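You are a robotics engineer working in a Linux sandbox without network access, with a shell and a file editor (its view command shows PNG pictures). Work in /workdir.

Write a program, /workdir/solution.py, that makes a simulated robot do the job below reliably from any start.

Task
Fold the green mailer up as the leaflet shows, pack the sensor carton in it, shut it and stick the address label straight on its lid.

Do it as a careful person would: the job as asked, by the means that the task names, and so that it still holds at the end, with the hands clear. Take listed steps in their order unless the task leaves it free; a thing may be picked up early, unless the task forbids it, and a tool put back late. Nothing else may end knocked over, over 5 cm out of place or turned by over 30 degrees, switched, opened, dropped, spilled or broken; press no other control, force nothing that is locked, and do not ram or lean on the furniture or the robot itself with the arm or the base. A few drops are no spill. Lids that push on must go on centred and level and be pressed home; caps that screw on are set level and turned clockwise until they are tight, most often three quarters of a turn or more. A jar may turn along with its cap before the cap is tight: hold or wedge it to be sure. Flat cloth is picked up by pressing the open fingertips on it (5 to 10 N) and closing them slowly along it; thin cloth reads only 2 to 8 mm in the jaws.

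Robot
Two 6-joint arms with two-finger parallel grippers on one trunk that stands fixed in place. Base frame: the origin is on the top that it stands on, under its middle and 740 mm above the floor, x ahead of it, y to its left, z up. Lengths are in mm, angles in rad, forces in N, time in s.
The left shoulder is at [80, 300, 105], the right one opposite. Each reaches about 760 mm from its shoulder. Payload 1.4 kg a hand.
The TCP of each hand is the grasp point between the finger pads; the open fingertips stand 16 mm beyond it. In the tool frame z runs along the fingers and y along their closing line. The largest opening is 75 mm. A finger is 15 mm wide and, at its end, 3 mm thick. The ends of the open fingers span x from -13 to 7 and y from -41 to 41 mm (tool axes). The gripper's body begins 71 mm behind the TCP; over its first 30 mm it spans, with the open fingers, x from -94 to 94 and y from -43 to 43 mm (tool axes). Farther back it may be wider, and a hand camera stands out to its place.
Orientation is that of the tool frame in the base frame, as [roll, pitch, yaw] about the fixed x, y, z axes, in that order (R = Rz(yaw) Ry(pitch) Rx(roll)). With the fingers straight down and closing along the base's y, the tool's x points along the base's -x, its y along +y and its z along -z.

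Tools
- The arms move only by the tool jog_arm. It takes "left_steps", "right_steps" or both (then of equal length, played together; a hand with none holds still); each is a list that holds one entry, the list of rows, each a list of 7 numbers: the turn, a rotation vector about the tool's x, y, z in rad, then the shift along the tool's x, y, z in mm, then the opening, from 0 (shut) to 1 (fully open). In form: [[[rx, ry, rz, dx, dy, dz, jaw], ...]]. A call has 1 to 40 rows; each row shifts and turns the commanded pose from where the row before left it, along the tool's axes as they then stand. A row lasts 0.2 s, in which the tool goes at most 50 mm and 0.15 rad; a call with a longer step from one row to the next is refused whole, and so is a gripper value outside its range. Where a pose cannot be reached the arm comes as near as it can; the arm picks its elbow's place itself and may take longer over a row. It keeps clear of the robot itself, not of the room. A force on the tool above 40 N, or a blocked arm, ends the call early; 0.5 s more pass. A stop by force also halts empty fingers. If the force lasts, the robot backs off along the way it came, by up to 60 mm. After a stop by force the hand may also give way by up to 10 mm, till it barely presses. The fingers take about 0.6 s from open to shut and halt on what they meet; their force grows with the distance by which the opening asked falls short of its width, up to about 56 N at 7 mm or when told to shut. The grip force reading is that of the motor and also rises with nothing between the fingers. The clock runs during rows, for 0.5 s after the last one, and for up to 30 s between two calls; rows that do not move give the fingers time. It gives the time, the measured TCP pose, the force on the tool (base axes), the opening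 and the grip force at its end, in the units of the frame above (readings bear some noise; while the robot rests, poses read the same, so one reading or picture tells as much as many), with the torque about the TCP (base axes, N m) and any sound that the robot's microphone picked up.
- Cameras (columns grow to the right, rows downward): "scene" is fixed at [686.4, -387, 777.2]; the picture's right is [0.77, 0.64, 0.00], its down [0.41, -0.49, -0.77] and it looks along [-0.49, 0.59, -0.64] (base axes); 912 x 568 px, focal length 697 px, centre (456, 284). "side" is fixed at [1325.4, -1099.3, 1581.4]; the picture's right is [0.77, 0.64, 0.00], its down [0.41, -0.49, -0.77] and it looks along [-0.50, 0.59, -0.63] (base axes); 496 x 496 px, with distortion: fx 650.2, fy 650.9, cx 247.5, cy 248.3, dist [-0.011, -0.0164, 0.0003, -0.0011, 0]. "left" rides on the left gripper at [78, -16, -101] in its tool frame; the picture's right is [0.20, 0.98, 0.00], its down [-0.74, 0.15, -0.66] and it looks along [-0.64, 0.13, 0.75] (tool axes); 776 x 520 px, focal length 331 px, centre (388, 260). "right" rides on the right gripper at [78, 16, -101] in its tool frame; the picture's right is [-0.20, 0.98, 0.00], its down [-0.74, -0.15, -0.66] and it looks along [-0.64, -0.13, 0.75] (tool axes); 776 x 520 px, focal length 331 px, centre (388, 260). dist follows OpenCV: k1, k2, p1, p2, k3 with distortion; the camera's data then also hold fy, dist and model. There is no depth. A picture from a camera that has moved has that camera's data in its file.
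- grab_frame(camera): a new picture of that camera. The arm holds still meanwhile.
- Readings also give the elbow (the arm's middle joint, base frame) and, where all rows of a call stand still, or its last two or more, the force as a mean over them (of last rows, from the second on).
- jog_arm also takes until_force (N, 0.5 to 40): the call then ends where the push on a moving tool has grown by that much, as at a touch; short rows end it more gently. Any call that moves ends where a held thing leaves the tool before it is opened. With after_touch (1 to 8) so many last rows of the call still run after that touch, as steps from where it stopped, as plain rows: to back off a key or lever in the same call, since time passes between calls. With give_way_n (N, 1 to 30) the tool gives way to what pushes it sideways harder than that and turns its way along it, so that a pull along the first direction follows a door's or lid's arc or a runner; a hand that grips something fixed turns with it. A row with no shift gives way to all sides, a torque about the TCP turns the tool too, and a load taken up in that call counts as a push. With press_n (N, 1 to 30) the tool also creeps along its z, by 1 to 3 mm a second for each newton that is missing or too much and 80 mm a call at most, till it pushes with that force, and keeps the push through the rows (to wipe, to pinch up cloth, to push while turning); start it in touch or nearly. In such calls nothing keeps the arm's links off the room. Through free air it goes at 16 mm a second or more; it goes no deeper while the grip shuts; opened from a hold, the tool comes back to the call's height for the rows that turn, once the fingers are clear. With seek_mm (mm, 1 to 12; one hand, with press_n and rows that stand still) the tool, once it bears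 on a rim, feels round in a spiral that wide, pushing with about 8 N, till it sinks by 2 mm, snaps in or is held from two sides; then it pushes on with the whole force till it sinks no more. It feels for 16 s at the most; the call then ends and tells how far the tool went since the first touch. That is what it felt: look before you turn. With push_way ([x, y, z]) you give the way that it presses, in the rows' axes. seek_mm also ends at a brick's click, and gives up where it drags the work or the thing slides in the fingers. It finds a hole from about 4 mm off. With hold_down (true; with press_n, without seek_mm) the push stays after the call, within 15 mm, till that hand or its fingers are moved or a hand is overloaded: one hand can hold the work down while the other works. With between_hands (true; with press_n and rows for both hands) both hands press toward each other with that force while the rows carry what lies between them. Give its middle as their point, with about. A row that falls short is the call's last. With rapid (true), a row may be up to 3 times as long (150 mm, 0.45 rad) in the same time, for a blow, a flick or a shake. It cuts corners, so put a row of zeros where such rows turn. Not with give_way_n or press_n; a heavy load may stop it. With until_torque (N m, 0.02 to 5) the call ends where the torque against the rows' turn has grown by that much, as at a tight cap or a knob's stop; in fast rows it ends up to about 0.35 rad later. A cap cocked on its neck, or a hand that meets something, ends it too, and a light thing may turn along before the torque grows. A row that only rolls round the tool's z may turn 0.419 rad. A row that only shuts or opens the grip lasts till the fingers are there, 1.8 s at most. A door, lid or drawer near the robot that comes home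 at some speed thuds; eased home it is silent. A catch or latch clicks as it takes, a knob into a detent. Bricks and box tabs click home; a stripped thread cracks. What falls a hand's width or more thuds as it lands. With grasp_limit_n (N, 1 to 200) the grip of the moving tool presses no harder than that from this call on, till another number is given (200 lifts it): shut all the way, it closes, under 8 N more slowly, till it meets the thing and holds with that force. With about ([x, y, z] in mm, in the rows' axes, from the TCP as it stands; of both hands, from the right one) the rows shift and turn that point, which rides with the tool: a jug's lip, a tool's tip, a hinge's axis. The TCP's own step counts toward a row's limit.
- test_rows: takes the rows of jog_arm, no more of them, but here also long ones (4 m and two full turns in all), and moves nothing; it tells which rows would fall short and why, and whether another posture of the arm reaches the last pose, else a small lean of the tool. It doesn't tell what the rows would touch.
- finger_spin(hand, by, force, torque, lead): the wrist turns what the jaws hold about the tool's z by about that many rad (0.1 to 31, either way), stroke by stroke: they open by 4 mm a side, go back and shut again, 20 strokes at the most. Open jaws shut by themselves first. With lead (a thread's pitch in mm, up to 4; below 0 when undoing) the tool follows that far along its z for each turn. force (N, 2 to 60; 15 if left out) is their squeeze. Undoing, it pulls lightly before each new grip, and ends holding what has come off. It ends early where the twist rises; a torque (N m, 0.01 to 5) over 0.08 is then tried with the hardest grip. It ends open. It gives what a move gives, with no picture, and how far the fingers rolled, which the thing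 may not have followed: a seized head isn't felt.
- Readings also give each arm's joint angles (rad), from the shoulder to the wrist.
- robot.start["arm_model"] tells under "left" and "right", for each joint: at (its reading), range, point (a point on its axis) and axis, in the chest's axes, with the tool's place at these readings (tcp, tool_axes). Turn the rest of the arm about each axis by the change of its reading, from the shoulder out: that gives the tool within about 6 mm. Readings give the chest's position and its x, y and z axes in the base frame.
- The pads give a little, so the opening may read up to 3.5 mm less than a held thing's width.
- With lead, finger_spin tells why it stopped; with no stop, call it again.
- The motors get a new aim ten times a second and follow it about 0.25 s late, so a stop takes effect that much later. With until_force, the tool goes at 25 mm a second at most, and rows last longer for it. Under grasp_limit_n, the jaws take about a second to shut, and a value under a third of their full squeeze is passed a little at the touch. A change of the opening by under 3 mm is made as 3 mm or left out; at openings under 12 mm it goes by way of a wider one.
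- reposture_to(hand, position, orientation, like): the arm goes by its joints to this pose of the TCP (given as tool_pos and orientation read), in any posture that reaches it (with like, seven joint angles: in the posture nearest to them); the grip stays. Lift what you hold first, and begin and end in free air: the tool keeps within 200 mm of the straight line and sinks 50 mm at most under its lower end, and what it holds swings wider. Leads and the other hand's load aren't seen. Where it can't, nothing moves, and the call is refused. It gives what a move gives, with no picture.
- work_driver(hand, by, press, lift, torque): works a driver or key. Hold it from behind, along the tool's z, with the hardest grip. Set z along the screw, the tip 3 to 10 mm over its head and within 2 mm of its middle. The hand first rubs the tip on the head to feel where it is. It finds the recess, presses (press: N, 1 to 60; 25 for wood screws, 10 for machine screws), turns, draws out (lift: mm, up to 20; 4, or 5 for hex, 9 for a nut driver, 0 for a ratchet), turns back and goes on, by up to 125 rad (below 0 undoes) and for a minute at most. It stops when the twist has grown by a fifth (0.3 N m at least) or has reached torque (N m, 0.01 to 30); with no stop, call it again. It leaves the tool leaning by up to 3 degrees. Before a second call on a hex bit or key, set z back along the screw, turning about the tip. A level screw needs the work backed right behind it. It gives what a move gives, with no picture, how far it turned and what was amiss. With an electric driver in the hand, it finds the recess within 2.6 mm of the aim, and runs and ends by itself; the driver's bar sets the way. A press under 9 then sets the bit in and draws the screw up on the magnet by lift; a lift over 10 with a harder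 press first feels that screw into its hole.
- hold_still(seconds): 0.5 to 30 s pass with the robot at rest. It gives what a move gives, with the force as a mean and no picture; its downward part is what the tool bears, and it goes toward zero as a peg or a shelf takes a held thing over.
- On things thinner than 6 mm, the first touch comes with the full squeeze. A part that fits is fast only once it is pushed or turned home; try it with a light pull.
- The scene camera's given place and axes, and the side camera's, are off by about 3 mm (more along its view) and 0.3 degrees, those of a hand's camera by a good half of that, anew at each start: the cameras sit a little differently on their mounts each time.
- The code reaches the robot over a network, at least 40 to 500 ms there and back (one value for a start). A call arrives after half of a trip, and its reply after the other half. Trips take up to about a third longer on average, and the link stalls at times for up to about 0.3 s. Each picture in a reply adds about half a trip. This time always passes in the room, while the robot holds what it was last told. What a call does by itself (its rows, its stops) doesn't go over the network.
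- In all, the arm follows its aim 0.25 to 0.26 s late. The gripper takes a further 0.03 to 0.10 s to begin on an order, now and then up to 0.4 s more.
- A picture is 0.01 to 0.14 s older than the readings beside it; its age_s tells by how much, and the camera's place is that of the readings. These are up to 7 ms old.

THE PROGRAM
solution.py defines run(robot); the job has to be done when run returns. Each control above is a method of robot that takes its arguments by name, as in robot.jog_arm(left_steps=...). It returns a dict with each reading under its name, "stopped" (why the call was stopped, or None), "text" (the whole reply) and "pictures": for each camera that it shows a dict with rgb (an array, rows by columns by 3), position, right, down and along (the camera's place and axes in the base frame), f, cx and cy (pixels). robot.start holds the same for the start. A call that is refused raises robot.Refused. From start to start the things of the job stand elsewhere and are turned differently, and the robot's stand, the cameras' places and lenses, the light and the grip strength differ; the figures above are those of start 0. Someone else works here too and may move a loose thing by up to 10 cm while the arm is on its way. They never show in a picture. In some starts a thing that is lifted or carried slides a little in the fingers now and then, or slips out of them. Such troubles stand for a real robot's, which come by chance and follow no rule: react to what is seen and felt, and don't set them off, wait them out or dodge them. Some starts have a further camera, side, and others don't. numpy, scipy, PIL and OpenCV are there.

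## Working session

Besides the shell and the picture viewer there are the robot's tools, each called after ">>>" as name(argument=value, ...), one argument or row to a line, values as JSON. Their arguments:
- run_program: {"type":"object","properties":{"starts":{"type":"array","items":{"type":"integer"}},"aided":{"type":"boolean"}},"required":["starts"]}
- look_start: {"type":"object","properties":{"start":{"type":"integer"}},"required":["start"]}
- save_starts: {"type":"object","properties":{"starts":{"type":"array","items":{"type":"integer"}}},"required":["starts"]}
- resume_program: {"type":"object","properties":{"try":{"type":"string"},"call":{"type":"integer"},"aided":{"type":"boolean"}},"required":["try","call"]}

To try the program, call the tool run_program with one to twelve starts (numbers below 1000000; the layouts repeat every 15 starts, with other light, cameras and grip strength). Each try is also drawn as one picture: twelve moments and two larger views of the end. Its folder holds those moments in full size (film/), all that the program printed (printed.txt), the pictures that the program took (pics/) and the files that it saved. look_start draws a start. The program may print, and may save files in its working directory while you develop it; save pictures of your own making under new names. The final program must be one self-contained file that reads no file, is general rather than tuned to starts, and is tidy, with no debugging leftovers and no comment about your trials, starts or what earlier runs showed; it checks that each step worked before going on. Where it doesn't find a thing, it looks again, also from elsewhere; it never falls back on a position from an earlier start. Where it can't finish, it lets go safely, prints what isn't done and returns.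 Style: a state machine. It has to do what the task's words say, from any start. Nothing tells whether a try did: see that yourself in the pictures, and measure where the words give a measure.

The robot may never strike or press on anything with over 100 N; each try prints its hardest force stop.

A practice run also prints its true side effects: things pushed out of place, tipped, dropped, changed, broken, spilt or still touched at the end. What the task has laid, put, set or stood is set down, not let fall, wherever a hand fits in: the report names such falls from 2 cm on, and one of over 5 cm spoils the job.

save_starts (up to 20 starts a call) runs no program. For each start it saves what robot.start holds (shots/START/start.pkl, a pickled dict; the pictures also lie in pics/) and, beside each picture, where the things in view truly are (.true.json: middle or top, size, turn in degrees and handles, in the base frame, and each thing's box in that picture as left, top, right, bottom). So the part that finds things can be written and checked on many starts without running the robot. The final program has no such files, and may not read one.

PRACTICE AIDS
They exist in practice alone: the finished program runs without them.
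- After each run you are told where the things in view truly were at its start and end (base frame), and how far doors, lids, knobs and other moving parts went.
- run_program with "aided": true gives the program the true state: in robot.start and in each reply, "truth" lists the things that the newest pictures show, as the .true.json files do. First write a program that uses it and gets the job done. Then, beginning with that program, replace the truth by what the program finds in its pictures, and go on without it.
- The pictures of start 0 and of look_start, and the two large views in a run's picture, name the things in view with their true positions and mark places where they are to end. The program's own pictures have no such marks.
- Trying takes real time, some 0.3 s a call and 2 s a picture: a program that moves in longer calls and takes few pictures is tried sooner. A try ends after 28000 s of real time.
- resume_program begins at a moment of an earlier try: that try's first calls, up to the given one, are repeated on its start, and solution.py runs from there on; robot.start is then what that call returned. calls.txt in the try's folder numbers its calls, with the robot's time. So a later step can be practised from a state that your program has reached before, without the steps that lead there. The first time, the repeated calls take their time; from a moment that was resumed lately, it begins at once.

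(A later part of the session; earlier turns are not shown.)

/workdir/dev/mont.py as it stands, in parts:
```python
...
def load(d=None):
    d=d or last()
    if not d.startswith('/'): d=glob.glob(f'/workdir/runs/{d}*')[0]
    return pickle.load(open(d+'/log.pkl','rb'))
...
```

View /workdir/v/m.png

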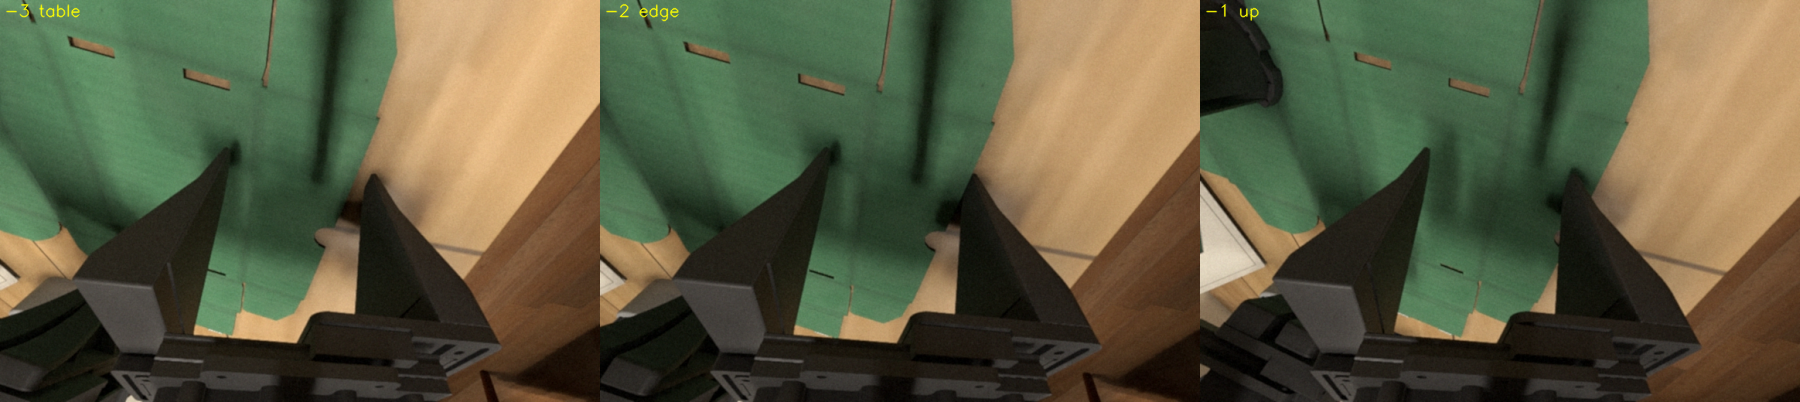

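```bash
cd /workdir; ls; ls dev runs; cat dev/lib.py
```

```text
dev
pics
runs
shots
solution.py
start0
v
dev:
__pycache__
cal.pkl
cal.py
exp.py
flat.py
lib.py
mont.py
t1.py
t2.py
t3.py

runs:
002_start0
003_start12
004_start7
005_start7
006_start10
007_start8
008_start10
008_start14
009_start8
010_start8
import numpy as np, pickle, time, cv2
from scipy.spatial.transform import Rotation as Rot
np.set_printoptions(precision=1,suppress=True,linewidth=200)
def rotv(v): return cv2.Rodrigues(np.asarray(v,float))[0]
def logv(R): return Rot.from_matrix(R).as_rotvec()
def unit(v): v=np.asarray(v,float); return v/np.linalg.norm(v)
def Rx(d): return rotv([np.radians(d),0,0])
def Ry(d): return rotv([0,np.radians(d),0])
def Rz(d): return rotv([0,0,np.radians(d)])
def TF(p=(0,0,0),R=np.eye(3)):
    T=np.eye(4);T[:3,:3]=R;T[:3,3]=p;return T
def inv(T): return TF(-T[:3,:3].T@T[:3,3],T[:3,:3].T)
def app(T,P): return np.asarray(P,float)@T[:3,:3].T+T[:3,3]
def aim(z,x):
    z=unit(z); x=np.asarray(x,float); x=unit(x-z*(x@z)); return np.column_stack([x,np.cross(z,x),z])
def pose(r,h): return TF(r[h+'_tool_pos'],Rot.from_euler('xyz',r[h+'_orientation']).as_matrix())
IDX=[0,1,3,4,5,6]
class Kin:
    def __init__(s,start,h):
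        m=start['arm_model'][h]; c=np.array(start['chest position'])
        s.at=np.array(m['at'])[IDX]; s.lim=np.array(m['range'])[IDX]
        s.pt=np.array(m['point'])[IDX]+c; s.ax=np.array([unit(a) for a in np.array(m['axis'])[IDX]])
        u,_,vt=np.linalg.svd(np.array(m['tool_axes']).T)
        s.T0=TF(np.array(m['tcp'])+c,u@vt)
    def chain(s,q):
        T=np.eye(4);P=[];A=[];L=[]
        for p,a,d in zip(s.pt,s.ax,q-s.at):
            P.append(app(T,p));A.append(T[:3,:3]@a)
            R=rotv(a*d);T=T@TF(p-R@p,R);L.append(T)
        return T@s.T0,np.array(P),np.array(A),L
    def fk(s,q): return s.chain(q)[0]
    def jac(s,q):
        T,P,A,_=s.chain(q)
        return T,np.vstack([np.cross(A,T[:3,3]-P).T,A.T])
    def ik(s,T,q=None,n=40):
        q=(s.at if q is None else q).copy(); w=np.array([1,1,1,200,200,200.])
        for i in range(n):
            C,J=s.jac(q); e=np.r_[T[:3,3]-C[:3,3],logv(T[:3,:3]@C[:3,:3].T)]*w
            if np.abs(e).max()<.02: break
            J=J*w[:,None]; d=np.linalg.solve(J.T@J+4*np.eye(6),J.T@e)
            q+=d/max(1,np.abs(d).max()/.4)
            q=np.clip(q,s.lim[:,0]-.5,s.lim[:,1]+.5)
        m=np.minimum(q-s.lim[:,0],s.lim[:,1]-q).min()
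        return q,(m if np.abs(e).max()<1 else -9)
def interp(A,B,t): return TF(A[:3,3]*(1-t)+B[:3,3]*t,A[:3,:3]@rotv(t*logv(A[:3,:3].T@B[:3,:3])))
class Bot:
    def __init__(s,robot,start0=None):
        s.robot=robot; s.r=robot.start; st=start0 or robot.start
        s.kin={h:Kin(st,h) for h in ('left','right')}
        s.cmd={h:pose(s.r,h) for h in s.kin}; s.jaw={h:min(1,s.r[h+'_finger_gap']/75) for h in s.kin}
        s.log=[]; s.test=True; s.truth={}
    def T(s,h): return pose(s.r,h)
    def q(s,h): return np.array(s.r[h+'_joint angles'])[IDX]
    def F(s,h): return np.array(s.r[h+'_contact_force'])
    def sync(s,h): s.cmd[h]=s.T(h)
    def note(s,r):
        for t in r.get('truth') or []: s.truth[t['name'].replace('green mailer','').strip()]=t
    def play(s,paths,**kw):
        """paths: hand -> list of (T,jaw), one a row"""
        n=max(len(p) for p in paths.values())
        for h,p in paths.items():
            q=s.q(h)
            for T,j in p:
                q,m=s.kin[h].ik(T,q)
                if m<0.01: s.save(); raise RuntimeError(f'unreachable {h} {T[:3,3]} {np.round(q,2).tolist()} {m}')
        for i in range(0,n,40):
            a={}
            for h,p in paths.items():
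                rows=[]
                for T,j in (p+[p[-1]]*(n-len(p)))[i:i+40]:
                    D=inv(s.cmd[h])@T; rows.append([*map(float,logv(D[:3,:3])),*map(float,D[:3,3]),float(j)]); s.cmd[h]=T; s.jaw[h]=j
                a[h+'_steps']=[rows]
            if s.test:
                t=s.robot.test_rows(**a)['text']
                if 'short' in t and 'would fall short' in t: print('  TEST',t); s.save(); raise RuntimeError('short')
            s.r=s.robot.jog_arm(**a,**kw); s.note(s.r)
            x=[l for l in s.r['text'].split('\n') if not l.startswith(('t:','left_','right_','chest','left joints','right joints'))]
            if x: print('  TEXT',x)
            if s.r['stopped']:
                print('STOP',s.r['stopped'])
                for h in paths: s.sync(h)
                break
        return s.r
    def rows(s,h,way,v=30,w=.14,jaw=None):
        A=s.cmd[h];out=[];j=s.jaw[h] if jaw is None else jaw
        for B in way:
            n=int(max(1,np.ceil(np.linalg.norm(B[:3,3]-A[:3,3])/v),np.ceil(np.linalg.norm(logv(A[:3,:3].T@B[:3,:3]))/w)))
            out+=[(interp(A,B,(i+1)/n),j) for i in range(n)];A=B
        return out
    def go(s,h,*way,v=30,w=.14,jaw=None,**kw): return s.play({h:s.rows(h,way,v,w,jaw)},**kw)
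    def by(s,h,d,**kw): return s.go(h,TF(d)@s.cmd[h],**kw)
    def jrows(s,h,T,jaw=None):
        k=s.kin[h];q0,_=k.ik(s.cmd[h],s.q(h));q1,m=k.ik(T,q0)
        if m<0: print('UNREACH',h,q1,m)
        return s.rows(h,[k.fk(q0+(q1-q0)*t) for t in np.linspace(0,1,int(np.abs(q1-q0).max()/.1)+2)[1:-1]]+[T],45,.145,jaw)
    def jgo(s,h,T,jaw=None): return s.play({h:s.jrows(h,T,jaw)})
    def show(s,h,tag=''):
        T=s.T(h);E=s.cmd[h]
        print(f"{tag} t={s.r['t']} {h[0]} p={T[:3,3]} cmd-p={E[:3,3]-T[:3,3]} dR={np.degrees(logv(E[:3,:3]@T[:3,:3].T))} F={s.F(h)} gap={s.r[h+'_finger_gap']}",flush=True)
    def snap(s,c,tag=''):
        g=s.robot.grab_frame(camera=c); s.note(g); p=g['pictures'][c]
        s.log.append(dict(tag=tag,cam=c,pic=p,r={k:v for k,v in s.r.items() if k not in('pictures','text')},truth=g.get('truth'),cmd={h:T.copy() for h,T in s.cmd.items()}))
        return p
    def save(s): pickle.dump(s.log,open('log.pkl','wb'))
    def ang(s,tag=''):
        ab=lambda n:''.join(w[0] for w in n.split()).upper()
        print(tag,' '.join(f"{ab(n)}={t['now']:.0f}" for n,t in s.truth.items() if 'now' in t and abs(t['now'])>.5),'| base',s.truth['']['centre'],s.truth['']['yaw'],s.truth['']['tilt'],flush=True)
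    def box(s):
        t=s.truth['']; return TF([t['centre'][0],t['centre'][1],0],Rz(t['yaw']-90))
def tip(p,R,off=(-3,0,16)): return TF(np.asarray(p,float)-R@np.asarray(off,float),R)
def lean(az,tilt,roll=0):
    # fingers lean by tilt toward azimuth az; roll 0: camera on the side they point away from
    return Rz(az)@Ry(-tilt)@down(roll)
def down(yaw): return Rz(yaw)@np.diag([-1.,1,-1])
KP=np.array([80,80,80,10,10,10.])
def load_pose(b,h,T,F,off=(0,0,16)):
    """the command that makes the point off of a hand resting at T push with F"""
    k=b.kin[h];q,_=k.ik(T,b.q(h));C,J=k.jac(q);F=np.asarray(F,float)
    tau=J.T@np.r_[F,np.cross(C[:3,:3]@off,F)]/1000
    return k.fk(q+tau/KP)
```

```bash
cd /workdir; cat dev/exp.py; cat dev/flat.py; cat dev/cal.py; cat dev/mont.py
```

```text
from lib import *
import flat,cal
def corr(b,h,B):
    p=b.snap(h,'cal'); Tc,n,e=flat.fitcam(p,B); T=b.T(h); Tt=Tc@inv(flat.camT(p))@T
    print('corr',h,n,round(e,2),Tt[:3,3]-T[:3,3],np.degrees(logv(T[:3,:3].T@Tt[:3,:3]))); return inv(Tt)@T
def run(robot):
    b=Bot(robot); L,R='left','right'; b.test=False
    b.snap('scene'); B=cal.boxT(b.log[-1]['truth']); Y=b.truth['']['yaw']-90; W=lambda *p: app(B,p)
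    RR=lean(75,25,0)
    b.jgo(R,tip(W(-30,-75,60),RR),jaw=0); CR=corr(b,R,B)
    T=tip(W(-30,-75,3),RR)@CR
    b.go(R,TF((0,0,5))@T,v=15);b.go(R,load_pose(b,R,T,(0,0,-8)),v=5); b.show(R,'hold'); b.ang()
    B=cal.boxT(b.r['truth'])
    RL=lean(Y+180,12,90); off=np.array([0,37.5,16]); U=B[:3,0]
    if (RL@off)@U<0: off[1]*=-1
    b.jgo(L,tip(W(125,50,60),RL,off),jaw=1); CL=corr(b,L,B)
    g=lambda u,z,v=50: tip(W(u,v,z),RL,off)@CL
    P=lambda: app(inv(B)@b.T(L)@inv(CL),off)
    def st(t): print(t,P(),b.F(L),end=' '); b.ang()
    b.go(L,g(121,8)); st('above')
    b.go(L,g(121,-2),v=5); st('table'); b.snap(L,'table')
    T0=b.T(L); T1=TF(-U*6)@T0
    for f in (1,2,3,4):
        b.go(L,load_pose(b,L,T1,-U*f+(0,0,-2),off),v=5); st(f'f{f}')
    b.snap(L,'edge'); T0=b.T(L)
    for z in (0,1,2,4,7,10,15):
        b.go(L,load_pose(b,L,TF((0,0,z))@T0,-U*4+(0,0,0),off),v=5); st(f'z{z}')
    b.snap(L,'up')
    b.save()
from lib import *
from mont import load,mont
from scipy.ndimage import map_coordinates
HALF=np.array([(-276.5,0),(-276.5,56),(-274,65),(-268,70.5),(-260,72.5),(-225,73.5),(-225,78),(-218,78),(-201,127),(-164,127),(-155,121),(-143,112),(-130,100),(-119,85),(-115,78),(-115,85),(-112,86),(-111,113),(-97,138),(-64,138),(-60.5,135),(-60,88),
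 (-58,88),(-58,147),(-54,147.5),(-51.5,209),(51.5,209),(54,147.5),(58,147),(58,88),(60,88),(60.5,135),(64,138),(97,138),(111,113),(112,86),(114.5,85),(114.5,10),(107,7),(104,0)],float)
def outline(half=HALF,step=4):
    P=np.vstack([half,half[::-1][1:-1]*[1,-1]]);S=[];N=[]
    for a,b in zip(P,np.roll(P,-1,0)):
        L=np.linalg.norm(b-a)
        if L<6: continue
        n=int(L/step); t=(b-a)/L
        for k in range(n): S.append(a+(b-a)*(k+.5)/n);N.append([-t[1],t[0]])
    return np.array(S),np.array(N)
def camT(p): 
    u,_,vt=np.linalg.svd(np.column_stack([p['right'],p['down'],p['along']])); return TF(p['position'],u@vt)
def proj(p,Tc,P):
    d=app(inv(Tc),P); z=np.maximum(d[...,2],1e-3)
    return np.stack([p['cx']-.5+p['f']*d[...,0]/z,p['cy']-.5+p['f']*d[...,1]/z],-1)
def green(rgb):
    f=cv2.GaussianBlur(rgb.astype(np.float32),(0,0),.7); return (f[...,1]-f[...,0])/(f[...,1]+f[...,0]+20),f.mean(2)
def fitcam(p,B,Tc=None,half=HALF,dbg=False):
    S,N=outline(half); g,lum=green(p['rgb']); Tc=camT(p) if Tc is None else Tc
    for rad in [45,45,30,30,20,12,8,5,4,4,4]:
        c=app(inv(B),Tc[:3,3]); face=((c[:2]-S)*N).sum(1)>0
        P=app(B,np.c_[S,np.where(face,0,3.)]); Q=app(B,np.c_[S+np.c_[N[:,1],-N[:,0]]*.5,np.where(face,0,3.)]); O=app(B,np.c_[S+N*.5,np.where(face,0,3.)])
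        P=app(B,np.c_[S,np.full(len(S),3.)]);Q=app(B,np.c_[S+np.c_[N[:,1],-N[:,0]]*.5,np.full(len(S),3.)]);O=app(B,np.c_[S+N*.5,np.full(len(S),3.)])
        x=proj(p,Tc,P); t=proj(p,Tc,Q)-x; n=np.c_[-t[:,1],t[:,0]]; n/=np.linalg.norm(n,axis=1)[:,None]+1e-9; n*=np.sign((n*(proj(p,Tc,O)-x)).sum(1))[:,None]
        H,W=g.shape; ok=(x[:,0]>5)&(x[:,0]<W-5)&(x[:,1]>5)&(x[:,1]<H-5)&(app(inv(Tc),P)[:,2]>20)
        k=np.arange(-rad-3,rad+3.01,.5); X=x[:,None]+n[:,None]*k[None,:,None]
        G=map_coordinates(g,[X[...,1],X[...,0]],order=1,mode='nearest'); Lm=map_coordinates(lum,[X[...,1],X[...,0]],order=1,mode='nearest')
        th=.05
        cr=(G[:,:-1]>th)&(G[:,1:]<=th); cr[:,:6]=0; cr[:,-6:]=0; cr[:,:-6]&=(Lm[:,7:]>60)&(G[:,7:]<.02)
        d=np.where(cr,np.abs(k[:-1]),1e9); j=d.argmin(1); ok&=d.min(1)<1e8; i=np.arange(len(j))
        e=k[j]+.5*(G[i,j]-th)/(G[i,j]-G[i,j+1]+1e-9)
        J=np.zeros((len(x),6))
        for a in range(6):
            dv=np.zeros(6);dv[a]=1; T2=Tc@TF(dv[:3]*.1,rotv(dv[3:]*.1/200)); J[:,a]=((proj(p,T2,P)-x)*n).sum(1)/.1
        w=ok/(1+(e/(rad/4))**2)
        dv=np.linalg.solve(J.T@(J*w[:,None])+(.5 if rad>10 else .01)*np.eye(6),J.T@(w*e)); Tc=Tc@TF(dv[:3],rotv(dv[3:]/200))
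    fitcam.H=J.T@(J*w[:,None])
    return Tc,ok.sum(),np.median(np.abs(e[ok]))
def boxT(truth):
    t=[t for t in truth if t['name']=='green mailer'][0]; return TF([*t['centre'][:2],0],Rz(t['yaw']-90))
if __name__=='__main__':
    L=load('003'); acc=0;ws=0; s=4
    vv,uu=np.meshgrid(np.arange(-220,220,1/s),np.arange(-285,125,1/s))
    for i,l in enumerate(L[:11]):
        B=boxT(l['truth']); p=l['pic']; Tc,n,e=fitcam(p,B); T=pose(l['r'],'left'); Tt=Tc@inv(camT(p))@T
        print(i,n,round(e,2),'dp',Tt[:3,3]-T[:3,3],'dR base',np.degrees(logv(Tt[:3,:3]@T[:3,:3].T)),'tool',np.degrees(logv(T[:3,:3].T@Tt[:3,:3])),np.round(l['r']['left_joint angles'],2).tolist())
        P=app(B,np.stack([uu,vv,uu*0+3],-1)); x=proj(p,Tc,P).astype(np.float32)
        im=cv2.remap(p['rgb'][...,::-1],x[...,0],x[...,1],cv2.INTER_CUBIC).astype(float)
        ok=(x[...,0]>2)&(x[...,0]<773)&(x[...,1]>2)&(x[...,1]<260)&(im.mean(2)>55)
        w=ok*(100/np.linalg.norm(P-Tc[:3,3],axis=-1))**8*(e<.7); acc=acc+im*w[...,None]; ws=ws+w
    im=(acc/(ws[...,None]+1e-20)).astype(np.uint8)
    for sg in (1,-1):
        for a in HALF: cv2.circle(im,(int((a[1]*sg+220)*s),int((a[0]+285)*s)),2,(0,0,255),-1)
    cv2.imwrite('../v/flat.png',im)
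from lib import *
import flat,sys
from mont import load
from scipy.optimize import least_squares
LOC={'front wall':(85.4,0),'left front ear':(84.2,-109.9),'right front ear':(84.2,109.9),'left outer wall':(0,-117.5),'right outer wall':(0,117.5),'left wall top':(0,-149.9),'right wall top':(0,149.9),'left inner wall':(0,-181.6),'right inner wall':(0,181.6),'back wall':(-85.7,0),'left back ear':(-84.2,-109.9),'right back ear':(-84.2,109.9),'':(0,0)}
def boxT(truth):
    A=[];Bp=[]
    for t in truth:
        n=t['name'].replace('green mailer','').strip()
        if n in LOC: A.append(LOC[n]);Bp.append(t['centre'][:2])
    A=np.array(A)@[1,1j];Bp=np.array(Bp)@[1,1j]; r=((Bp-Bp.mean())*np.conj(A-A.mean())).sum(); r/=abs(r); c=Bp.mean()-r*A.mean()
    return TF([c.real,c.imag,0],Rz(np.degrees(np.angle(r))))
if __name__=='__main__':
  out={}
  for s in (10,14):
    L=load(f'008_start{s}'); st=pickle.load(open(f'../shots/{s}/start.pkl','rb')); B=boxT(L[0]['truth'])
    for h in ('left','right'):
        k=Kin(st,h); D=[]
        for l in L:
            if l['cam']!=h: continue
            Tc,n,e=flat.fitcam(l['pic'],B); T=pose(l['r'],h); q=np.array(l['r'][h+'_joint angles'])[IDX]
            qr,_=k.ik(T,q); qc,_=k.ik(l['cmd'][h],q); CT=inv(T)@flat.camT(l['pic'])
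            qt,_=k.ik(Tc@inv(CT),q)
            D.append(dict(q=q,qr=qr,qc=qc,qt=qt,n=n,e=e,Tc=Tc,CT=CT,T=T,H=flat.fitcam.H))
        out[s,h]=(k,D)
  pickle.dump(out,open('cal.pkl','wb'))
  for (s,h),(k,D) in out.items():
    print(s,h,'ik-q',np.degrees(np.std([d['qr']-d['q'] for d in D],0)).round(2).tolist(),'CT',D[0]['CT'][:3,3],np.std([d['CT'][:3,3] for d in D],0))
    g=[d for d in D if d['e']<.5 and d['n']>80]
    E=np.degrees([d['qt']-d['qr'] for d in g]); print('  true-read',len(g),E.mean(0).round(2).tolist(),E.std(0).round(2).tolist())
    E=np.degrees([d['qc']-d['qr'] for d in D]); print('  cmd-read',E.mean(0).round(2).tolist(),E.std(0).round(2).tolist())
    def res(x,g):
        r=[]
        for d in g:
            T=k.fk(d['qr']+x[:6]/1000); Tt=d['Tc']@inv(d['CT']@TF(x[6:9],rotv(x[9:12]/1000)))
            r.append(np.r_[app(T,(0,0,16))-app(Tt,(0,0,16)),logv(T[:3,:3]@Tt[:3,:3].T)*100])
        return np.array(r)
    x=least_squares(lambda x:np.r_[res(x,g).ravel(),x[6:9]/1.5,x[9:]/3],np.zeros(12)).x
    print('  fit',np.degrees(x[:6]/1000).round(2).tolist(),x[6:9],np.degrees(x[9:]/1000).round(2).tolist(),'rms',res(x,g).std(0).round(2).tolist())
import sys,pickle,cv2,numpy as np,glob
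def mont(ims,cols,w,out,tags=None):
    T=[]
    for i,im in enumerate(ims):
        h=int(w*520/776); s=min(w/im.shape[1],h/im.shape[0]); t=np.zeros((h,w,3),np.uint8)
        r=cv2.resize(im,None,fx=s,fy=s,interpolation=cv2.INTER_AREA if s<1 else cv2.INTER_CUBIC); t[:r.shape[0],:r.shape[1]]=r[:h,:w]
        cv2.putText(t,str(tags[i] if tags else i),(4,16),0,.55,(0,255,255),1,cv2.LINE_AA); T.append(t)
    while len(T)%cols: T.append(T[0]*0)
    cv2.imwrite(out,np.vstack([np.hstack(T[i:i+cols]) for i in range(0,len(T),cols)]))
def last(k=-1): return sorted(glob.glob('/workdir/runs/*'))[k]
def load(d=None):
    d=d or last()
    if not d.startswith('/'): d=glob.glob(f'/workdir/runs/{d}*')[0]
    return pickle.load(open(d+'/log.pkl','rb'))
if __name__=='__main__':
    a=sys.argv[1:]; L=load(a[0] if a and a[0]!='-' else None)
    cols=int(a[1]) if len(a)>1 else 3; w=int(a[2]) if len(a)>2 else 500
    idx=eval(a[3]) if len(a)>3 else range(len(L))
    mont([np.ascontiguousarray(L[i]['pic']['rgb'][...,::-1]) for i in idx],cols,w,'/workdir/v/m.png',[f"{i} {L[i]['tag']}" for i in idx])
```

View /workdir/start0/pics/000_scene.png

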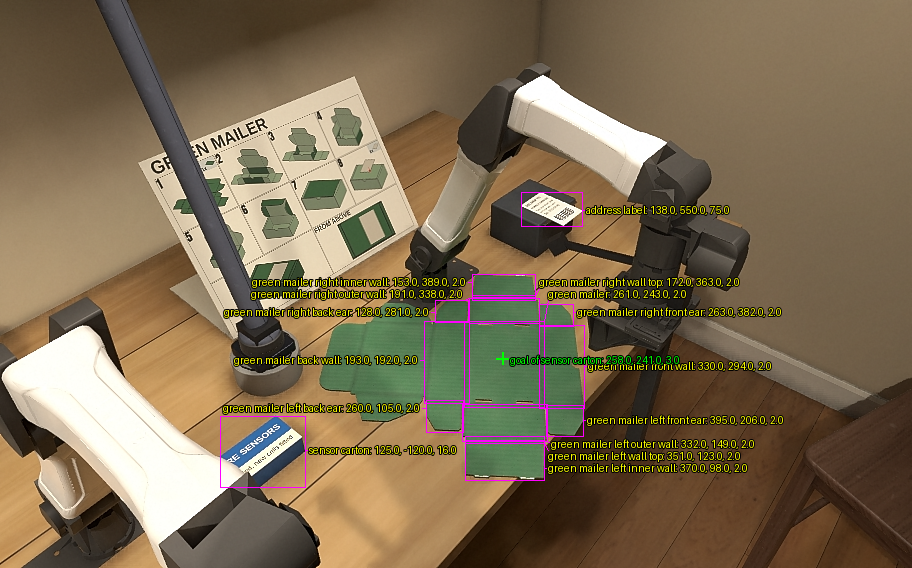

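```bash
cd /workdir; ls v; python3 - <<'E'
import json,glob
f=sorted(glob.glob('shots/0/pics/*scene*.true.json'))[0]
d=json.load(open(f))
for t in (d if isinstance(d,list) else d['things'] if 'things' in d else d): print(t)
E
for s in 0 1 2 3 4 5 6 7 8 9 10 11 12 13 14; do python3 - <<E
import json,glob
f=sorted(glob.glob('shots/$s/pics/*.true.json'))
o={}
for g in f:
    d=json.load(open(g))
    for t in (d if isinstance(d,list) else d['things']):
        if t['name'] in('green mailer','sensor carton','address label'): o[t['name']]=(t.get('centre'),t.get('yaw'))
print($s,o)
E
done
```

```text
flat.png
leaf.png
m.png
m0.png
m1.png
m2.png
rect.py
rect2.py
{'name': 'green mailer', 'centre': [261.0, 243.0, 2.0], 'size': [176.0, 113.0, 3.0], 'yaw': 127.0, 'tilt': 0, 'foot_top_z': [0.0, 3.0], 'box': [464, 321, 544, 407]}
{'name': 'sensor carton', 'centre': [125.0, -120.0, 16.0], 'size': [115.0, 56.0, 32.0], 'yaw': 89.0, 'tilt': 0, 'foot_top_z': [0.0, 32.0], 'box': [220, 416, 305, 487]}
{'name': 'green mailer inside', 'top': [258.0, 241.0, 3.0], 'size': [132.0, 86.0], 'yaw': 127.0}
{'name': 'address label', 'centre': [138.0, 550.0, 75.0], 'size': [62.0, 94.0, 0.0], 'yaw': 89.0, 'tilt': 0, 'foot_top_z': [74.0, 76.0], 'box': [521, 192, 582, 226]}
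{'name': 'green mailer front wall', 'centre': [330.0, 294.0, 2.0], 'moves': 'turns', 'axis': [0.6, -0.8, 0.0], 'pivot': [307.0, 277.0, 2.0], 'now': 0.0, 'shut_open': [90.0, 0.0], 'box': [539, 325, 584, 408]}
{'name': 'green mailer left front ear', 'centre': [395.0, 206.0, 2.0], 'handles': [[403.0, 188.0, 2.0]], 'moves': 'turns', 'axis': [-0.8, -0.6, 0.0], 'pivot': [381.0, 227.0, 2.0], 'now': -0.0, 'shut_open': [90.0, 0.0], 'box': [546, 405, 583, 436]}
{'name': 'green mailer right front ear', 'centre': [263.0, 382.0, 2.0], 'handles': [[248.0, 395.0, 2.0]], 'moves': 'turns', 'axis': [0.8, 0.6, 0.0], 'pivot': [280.0, 363.0, 2.0], 'now': -0.0, 'shut_open': [90.0, 0.0], 'box': [539, 304, 573, 326]}
{'name': 'green mailer left outer wall', 'centre': [332.0, 149.0, 2.0], 'moves': 'turns', 'axis': [-0.8, -0.6, 0.0], 'pivot': [314.0, 173.0, 2.0], 'now': -0.0, 'shut_open': [90.0, 0.0], 'box': [462, 404, 547, 441]}
{'name': 'green mailer left wall top', 'centre': [351.0, 123.0, 2.0], 'moves': 'turns', 'axis': [-0.8, -0.6, 0.0], 'pivot': [349.0, 126.0, 2.0], 'now': 0.0, 'shut_open': [90.0, 0.0], 'box': [465, 436, 544, 443]}
{'name': 'green mailer left inner wall', 'centre': [370.0, 98.0, 2.0], 'handles': [[383.0, 81.0, 2.0]], 'moves': 'turns', 'axis': [-0.8, -0.6, 0.0], 'pivot': [353.0, 121.0, 2.0], 'now': 0.0, 'shut_open': [90.0, 0.0], 'box': [465, 440, 544, 480]}
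{'name': 'green mailer right outer wall', 'centre': [191.0, 338.0, 2.0], 'moves': 'turns', 'axis': [0.8, 0.6, 0.0], 'pivot': [209.0, 314.0, 2.0], 'now': -0.0, 'shut_open': [90.0, 0.0], 'box': [469, 298, 539, 323]}
{'name': 'green mailer back wall', 'centre': [193.0, 192.0, 2.0], 'moves': 'turns', 'axis': [-0.6, 0.8, 0.0], 'pivot': [216.0, 210.0, 2.0], 'now': -0.0, 'shut_open': [90.0, 0.0], 'box': [424, 321, 469, 403]}
{'name': 'green mailer left back ear', 'centre': [260.0, 105.0, 2.0], 'handles': [[275.0, 92.0, 2.0]], 'moves': 'turns', 'axis': [-0.8, -0.6, 0.0], 'pivot': [243.0, 124.0, 2.0], 'now': 0.0, 'shut_open': [90.0, 0.0], 'box': [426, 400, 463, 432]}
{'name': 'green mailer right wall top', 'centre': [172.0, 363.0, 2.0], 'moves': 'turns', 'axis': [0.8, 0.6, 0.0], 'pivot': [174.0, 361.0, 2.0], 'now': 0.0, 'shut_open': [90.0, 0.0], 'box': [472, 295, 535, 300]}
{'name': 'green mailer right inner wall', 'centre': [153.0, 389.0, 2.0], 'handles': [[140.0, 406.0, 2.0]], 'moves': 'turns', 'axis': [0.8, 0.6, 0.0], 'pivot': [170.0, 366.0, 2.0], 'now': 0.0, 'shut_open': [90.0, 0.0], 'box': [472, 274, 535, 297]}
{'name': 'green mailer right back ear', 'centre': [128.0, 281.0, 2.0], 'handles': [[120.0, 299.0, 2.0]], 'moves': 'turns', 'axis': [0.8, 0.6, 0.0], 'pivot': [142.0, 260.0, 2.0], 'now': 0.0, 'shut_open': [90.0, 0.0], 'box': [435, 300, 468, 322]}
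0 {'green mailer': ([261.0, 243.0, 2.0], 127.0), 'sensor carton': ([125.0, -120.0, 16.0], 89.0), 'address label': ([138.0, 550.0, 75.0], 89.0)}
1 {'green mailer': ([199.0, 242.0, 2.0], 103.0), 'sensor carton': ([136.0, -116.0, 16.0], 91.0), 'address label': ([124.0, 554.0, 75.0], 91.0)}
2 {'green mailer': ([215.0, 319.0, 2.0], 69.0), 'sensor carton': ([91.0, -84.0, 16.0], 90.0), 'address label': ([87.0, 586.0, 75.0], 90.0)}
3 {'green mailer': ([219.0, 241.0, 2.0], 64.0), 'sensor carton': ([130.0, -105.0, 16.0], 91.0), 'address label': ([112.0, 565.0, 75.0], 91.0)}
4 {'green mailer': ([223.0, 279.0, 2.0], 112.0), 'sensor carton': ([127.0, -106.0, 16.0], 90.0), 'address label': ([119.0, 564.0, 75.0], 90.0)}
5 {'green mailer': ([305.0, 215.0, 2.0], 90.0), 'sensor carton': ([142.0, -128.0, 16.0], 90.0), 'address label': ([141.0, 542.0, 75.0], 90.0)}
6 {'green mailer': ([209.0, 215.0, 2.0], 98.0), 'sensor carton': ([138.0, -123.0, 16.0], 91.0), 'address label': ([119.0, 547.0, 75.0], 91.0)}
7 {'green mailer': ([259.0, 301.0, 2.0], 81.0), 'sensor carton': ([145.0, -125.0, 16.0], 91.0), 'address label': ([127.0, 544.0, 75.0], 91.0)}
8 {'green mailer': ([192.0, 220.0, 2.0], 81.0), 'sensor carton': ([122.0, -114.0, 16.0], 89.0), 'address label': ([130.0, 556.0, 75.0], 89.0)}
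9 {'green mailer': ([227.0, 192.0, 2.0], 120.0), 'sensor carton': ([126.0, -121.0, 16.0], 89.0), 'address label': ([138.0, 549.0, 75.0], 89.0)}
10 {'green mailer': ([287.0, 187.0, 2.0], 66.0), 'sensor carton': ([126.0, -119.0, 16.0], 89.0), 'address label': ([140.0, 551.0, 75.0], 89.0)}
11 {'green mailer': ([216.0, 303.0, 2.0], 111.0), 'sensor carton': ([114.0, -47.0, 16.0], 79.0), 'address label': ([84.0, 590.0, 75.0], 89.0)}
12 {'green mailer': ([282.0, 221.0, 2.0], 106.0), 'sensor carton': ([138.0, -110.0, 16.0], 90.0), 'address label': ([129.0, 560.0, 75.0], 90.0)}
13 {'green mailer': ([262.0, 288.0, 2.0], 68.0), 'sensor carton': ([134.0, -110.0, 16.0], 90.0), 'address label': ([129.0, 560.0, 75.0], 90.0)}
14 {'green mailer': ([241.0, 208.0, 2.0], 58.0), 'sensor carton': ([125.0, -127.0, 16.0], 89.0), 'address label': ([131.0, 543.0, 75.0], 89.0)}
```

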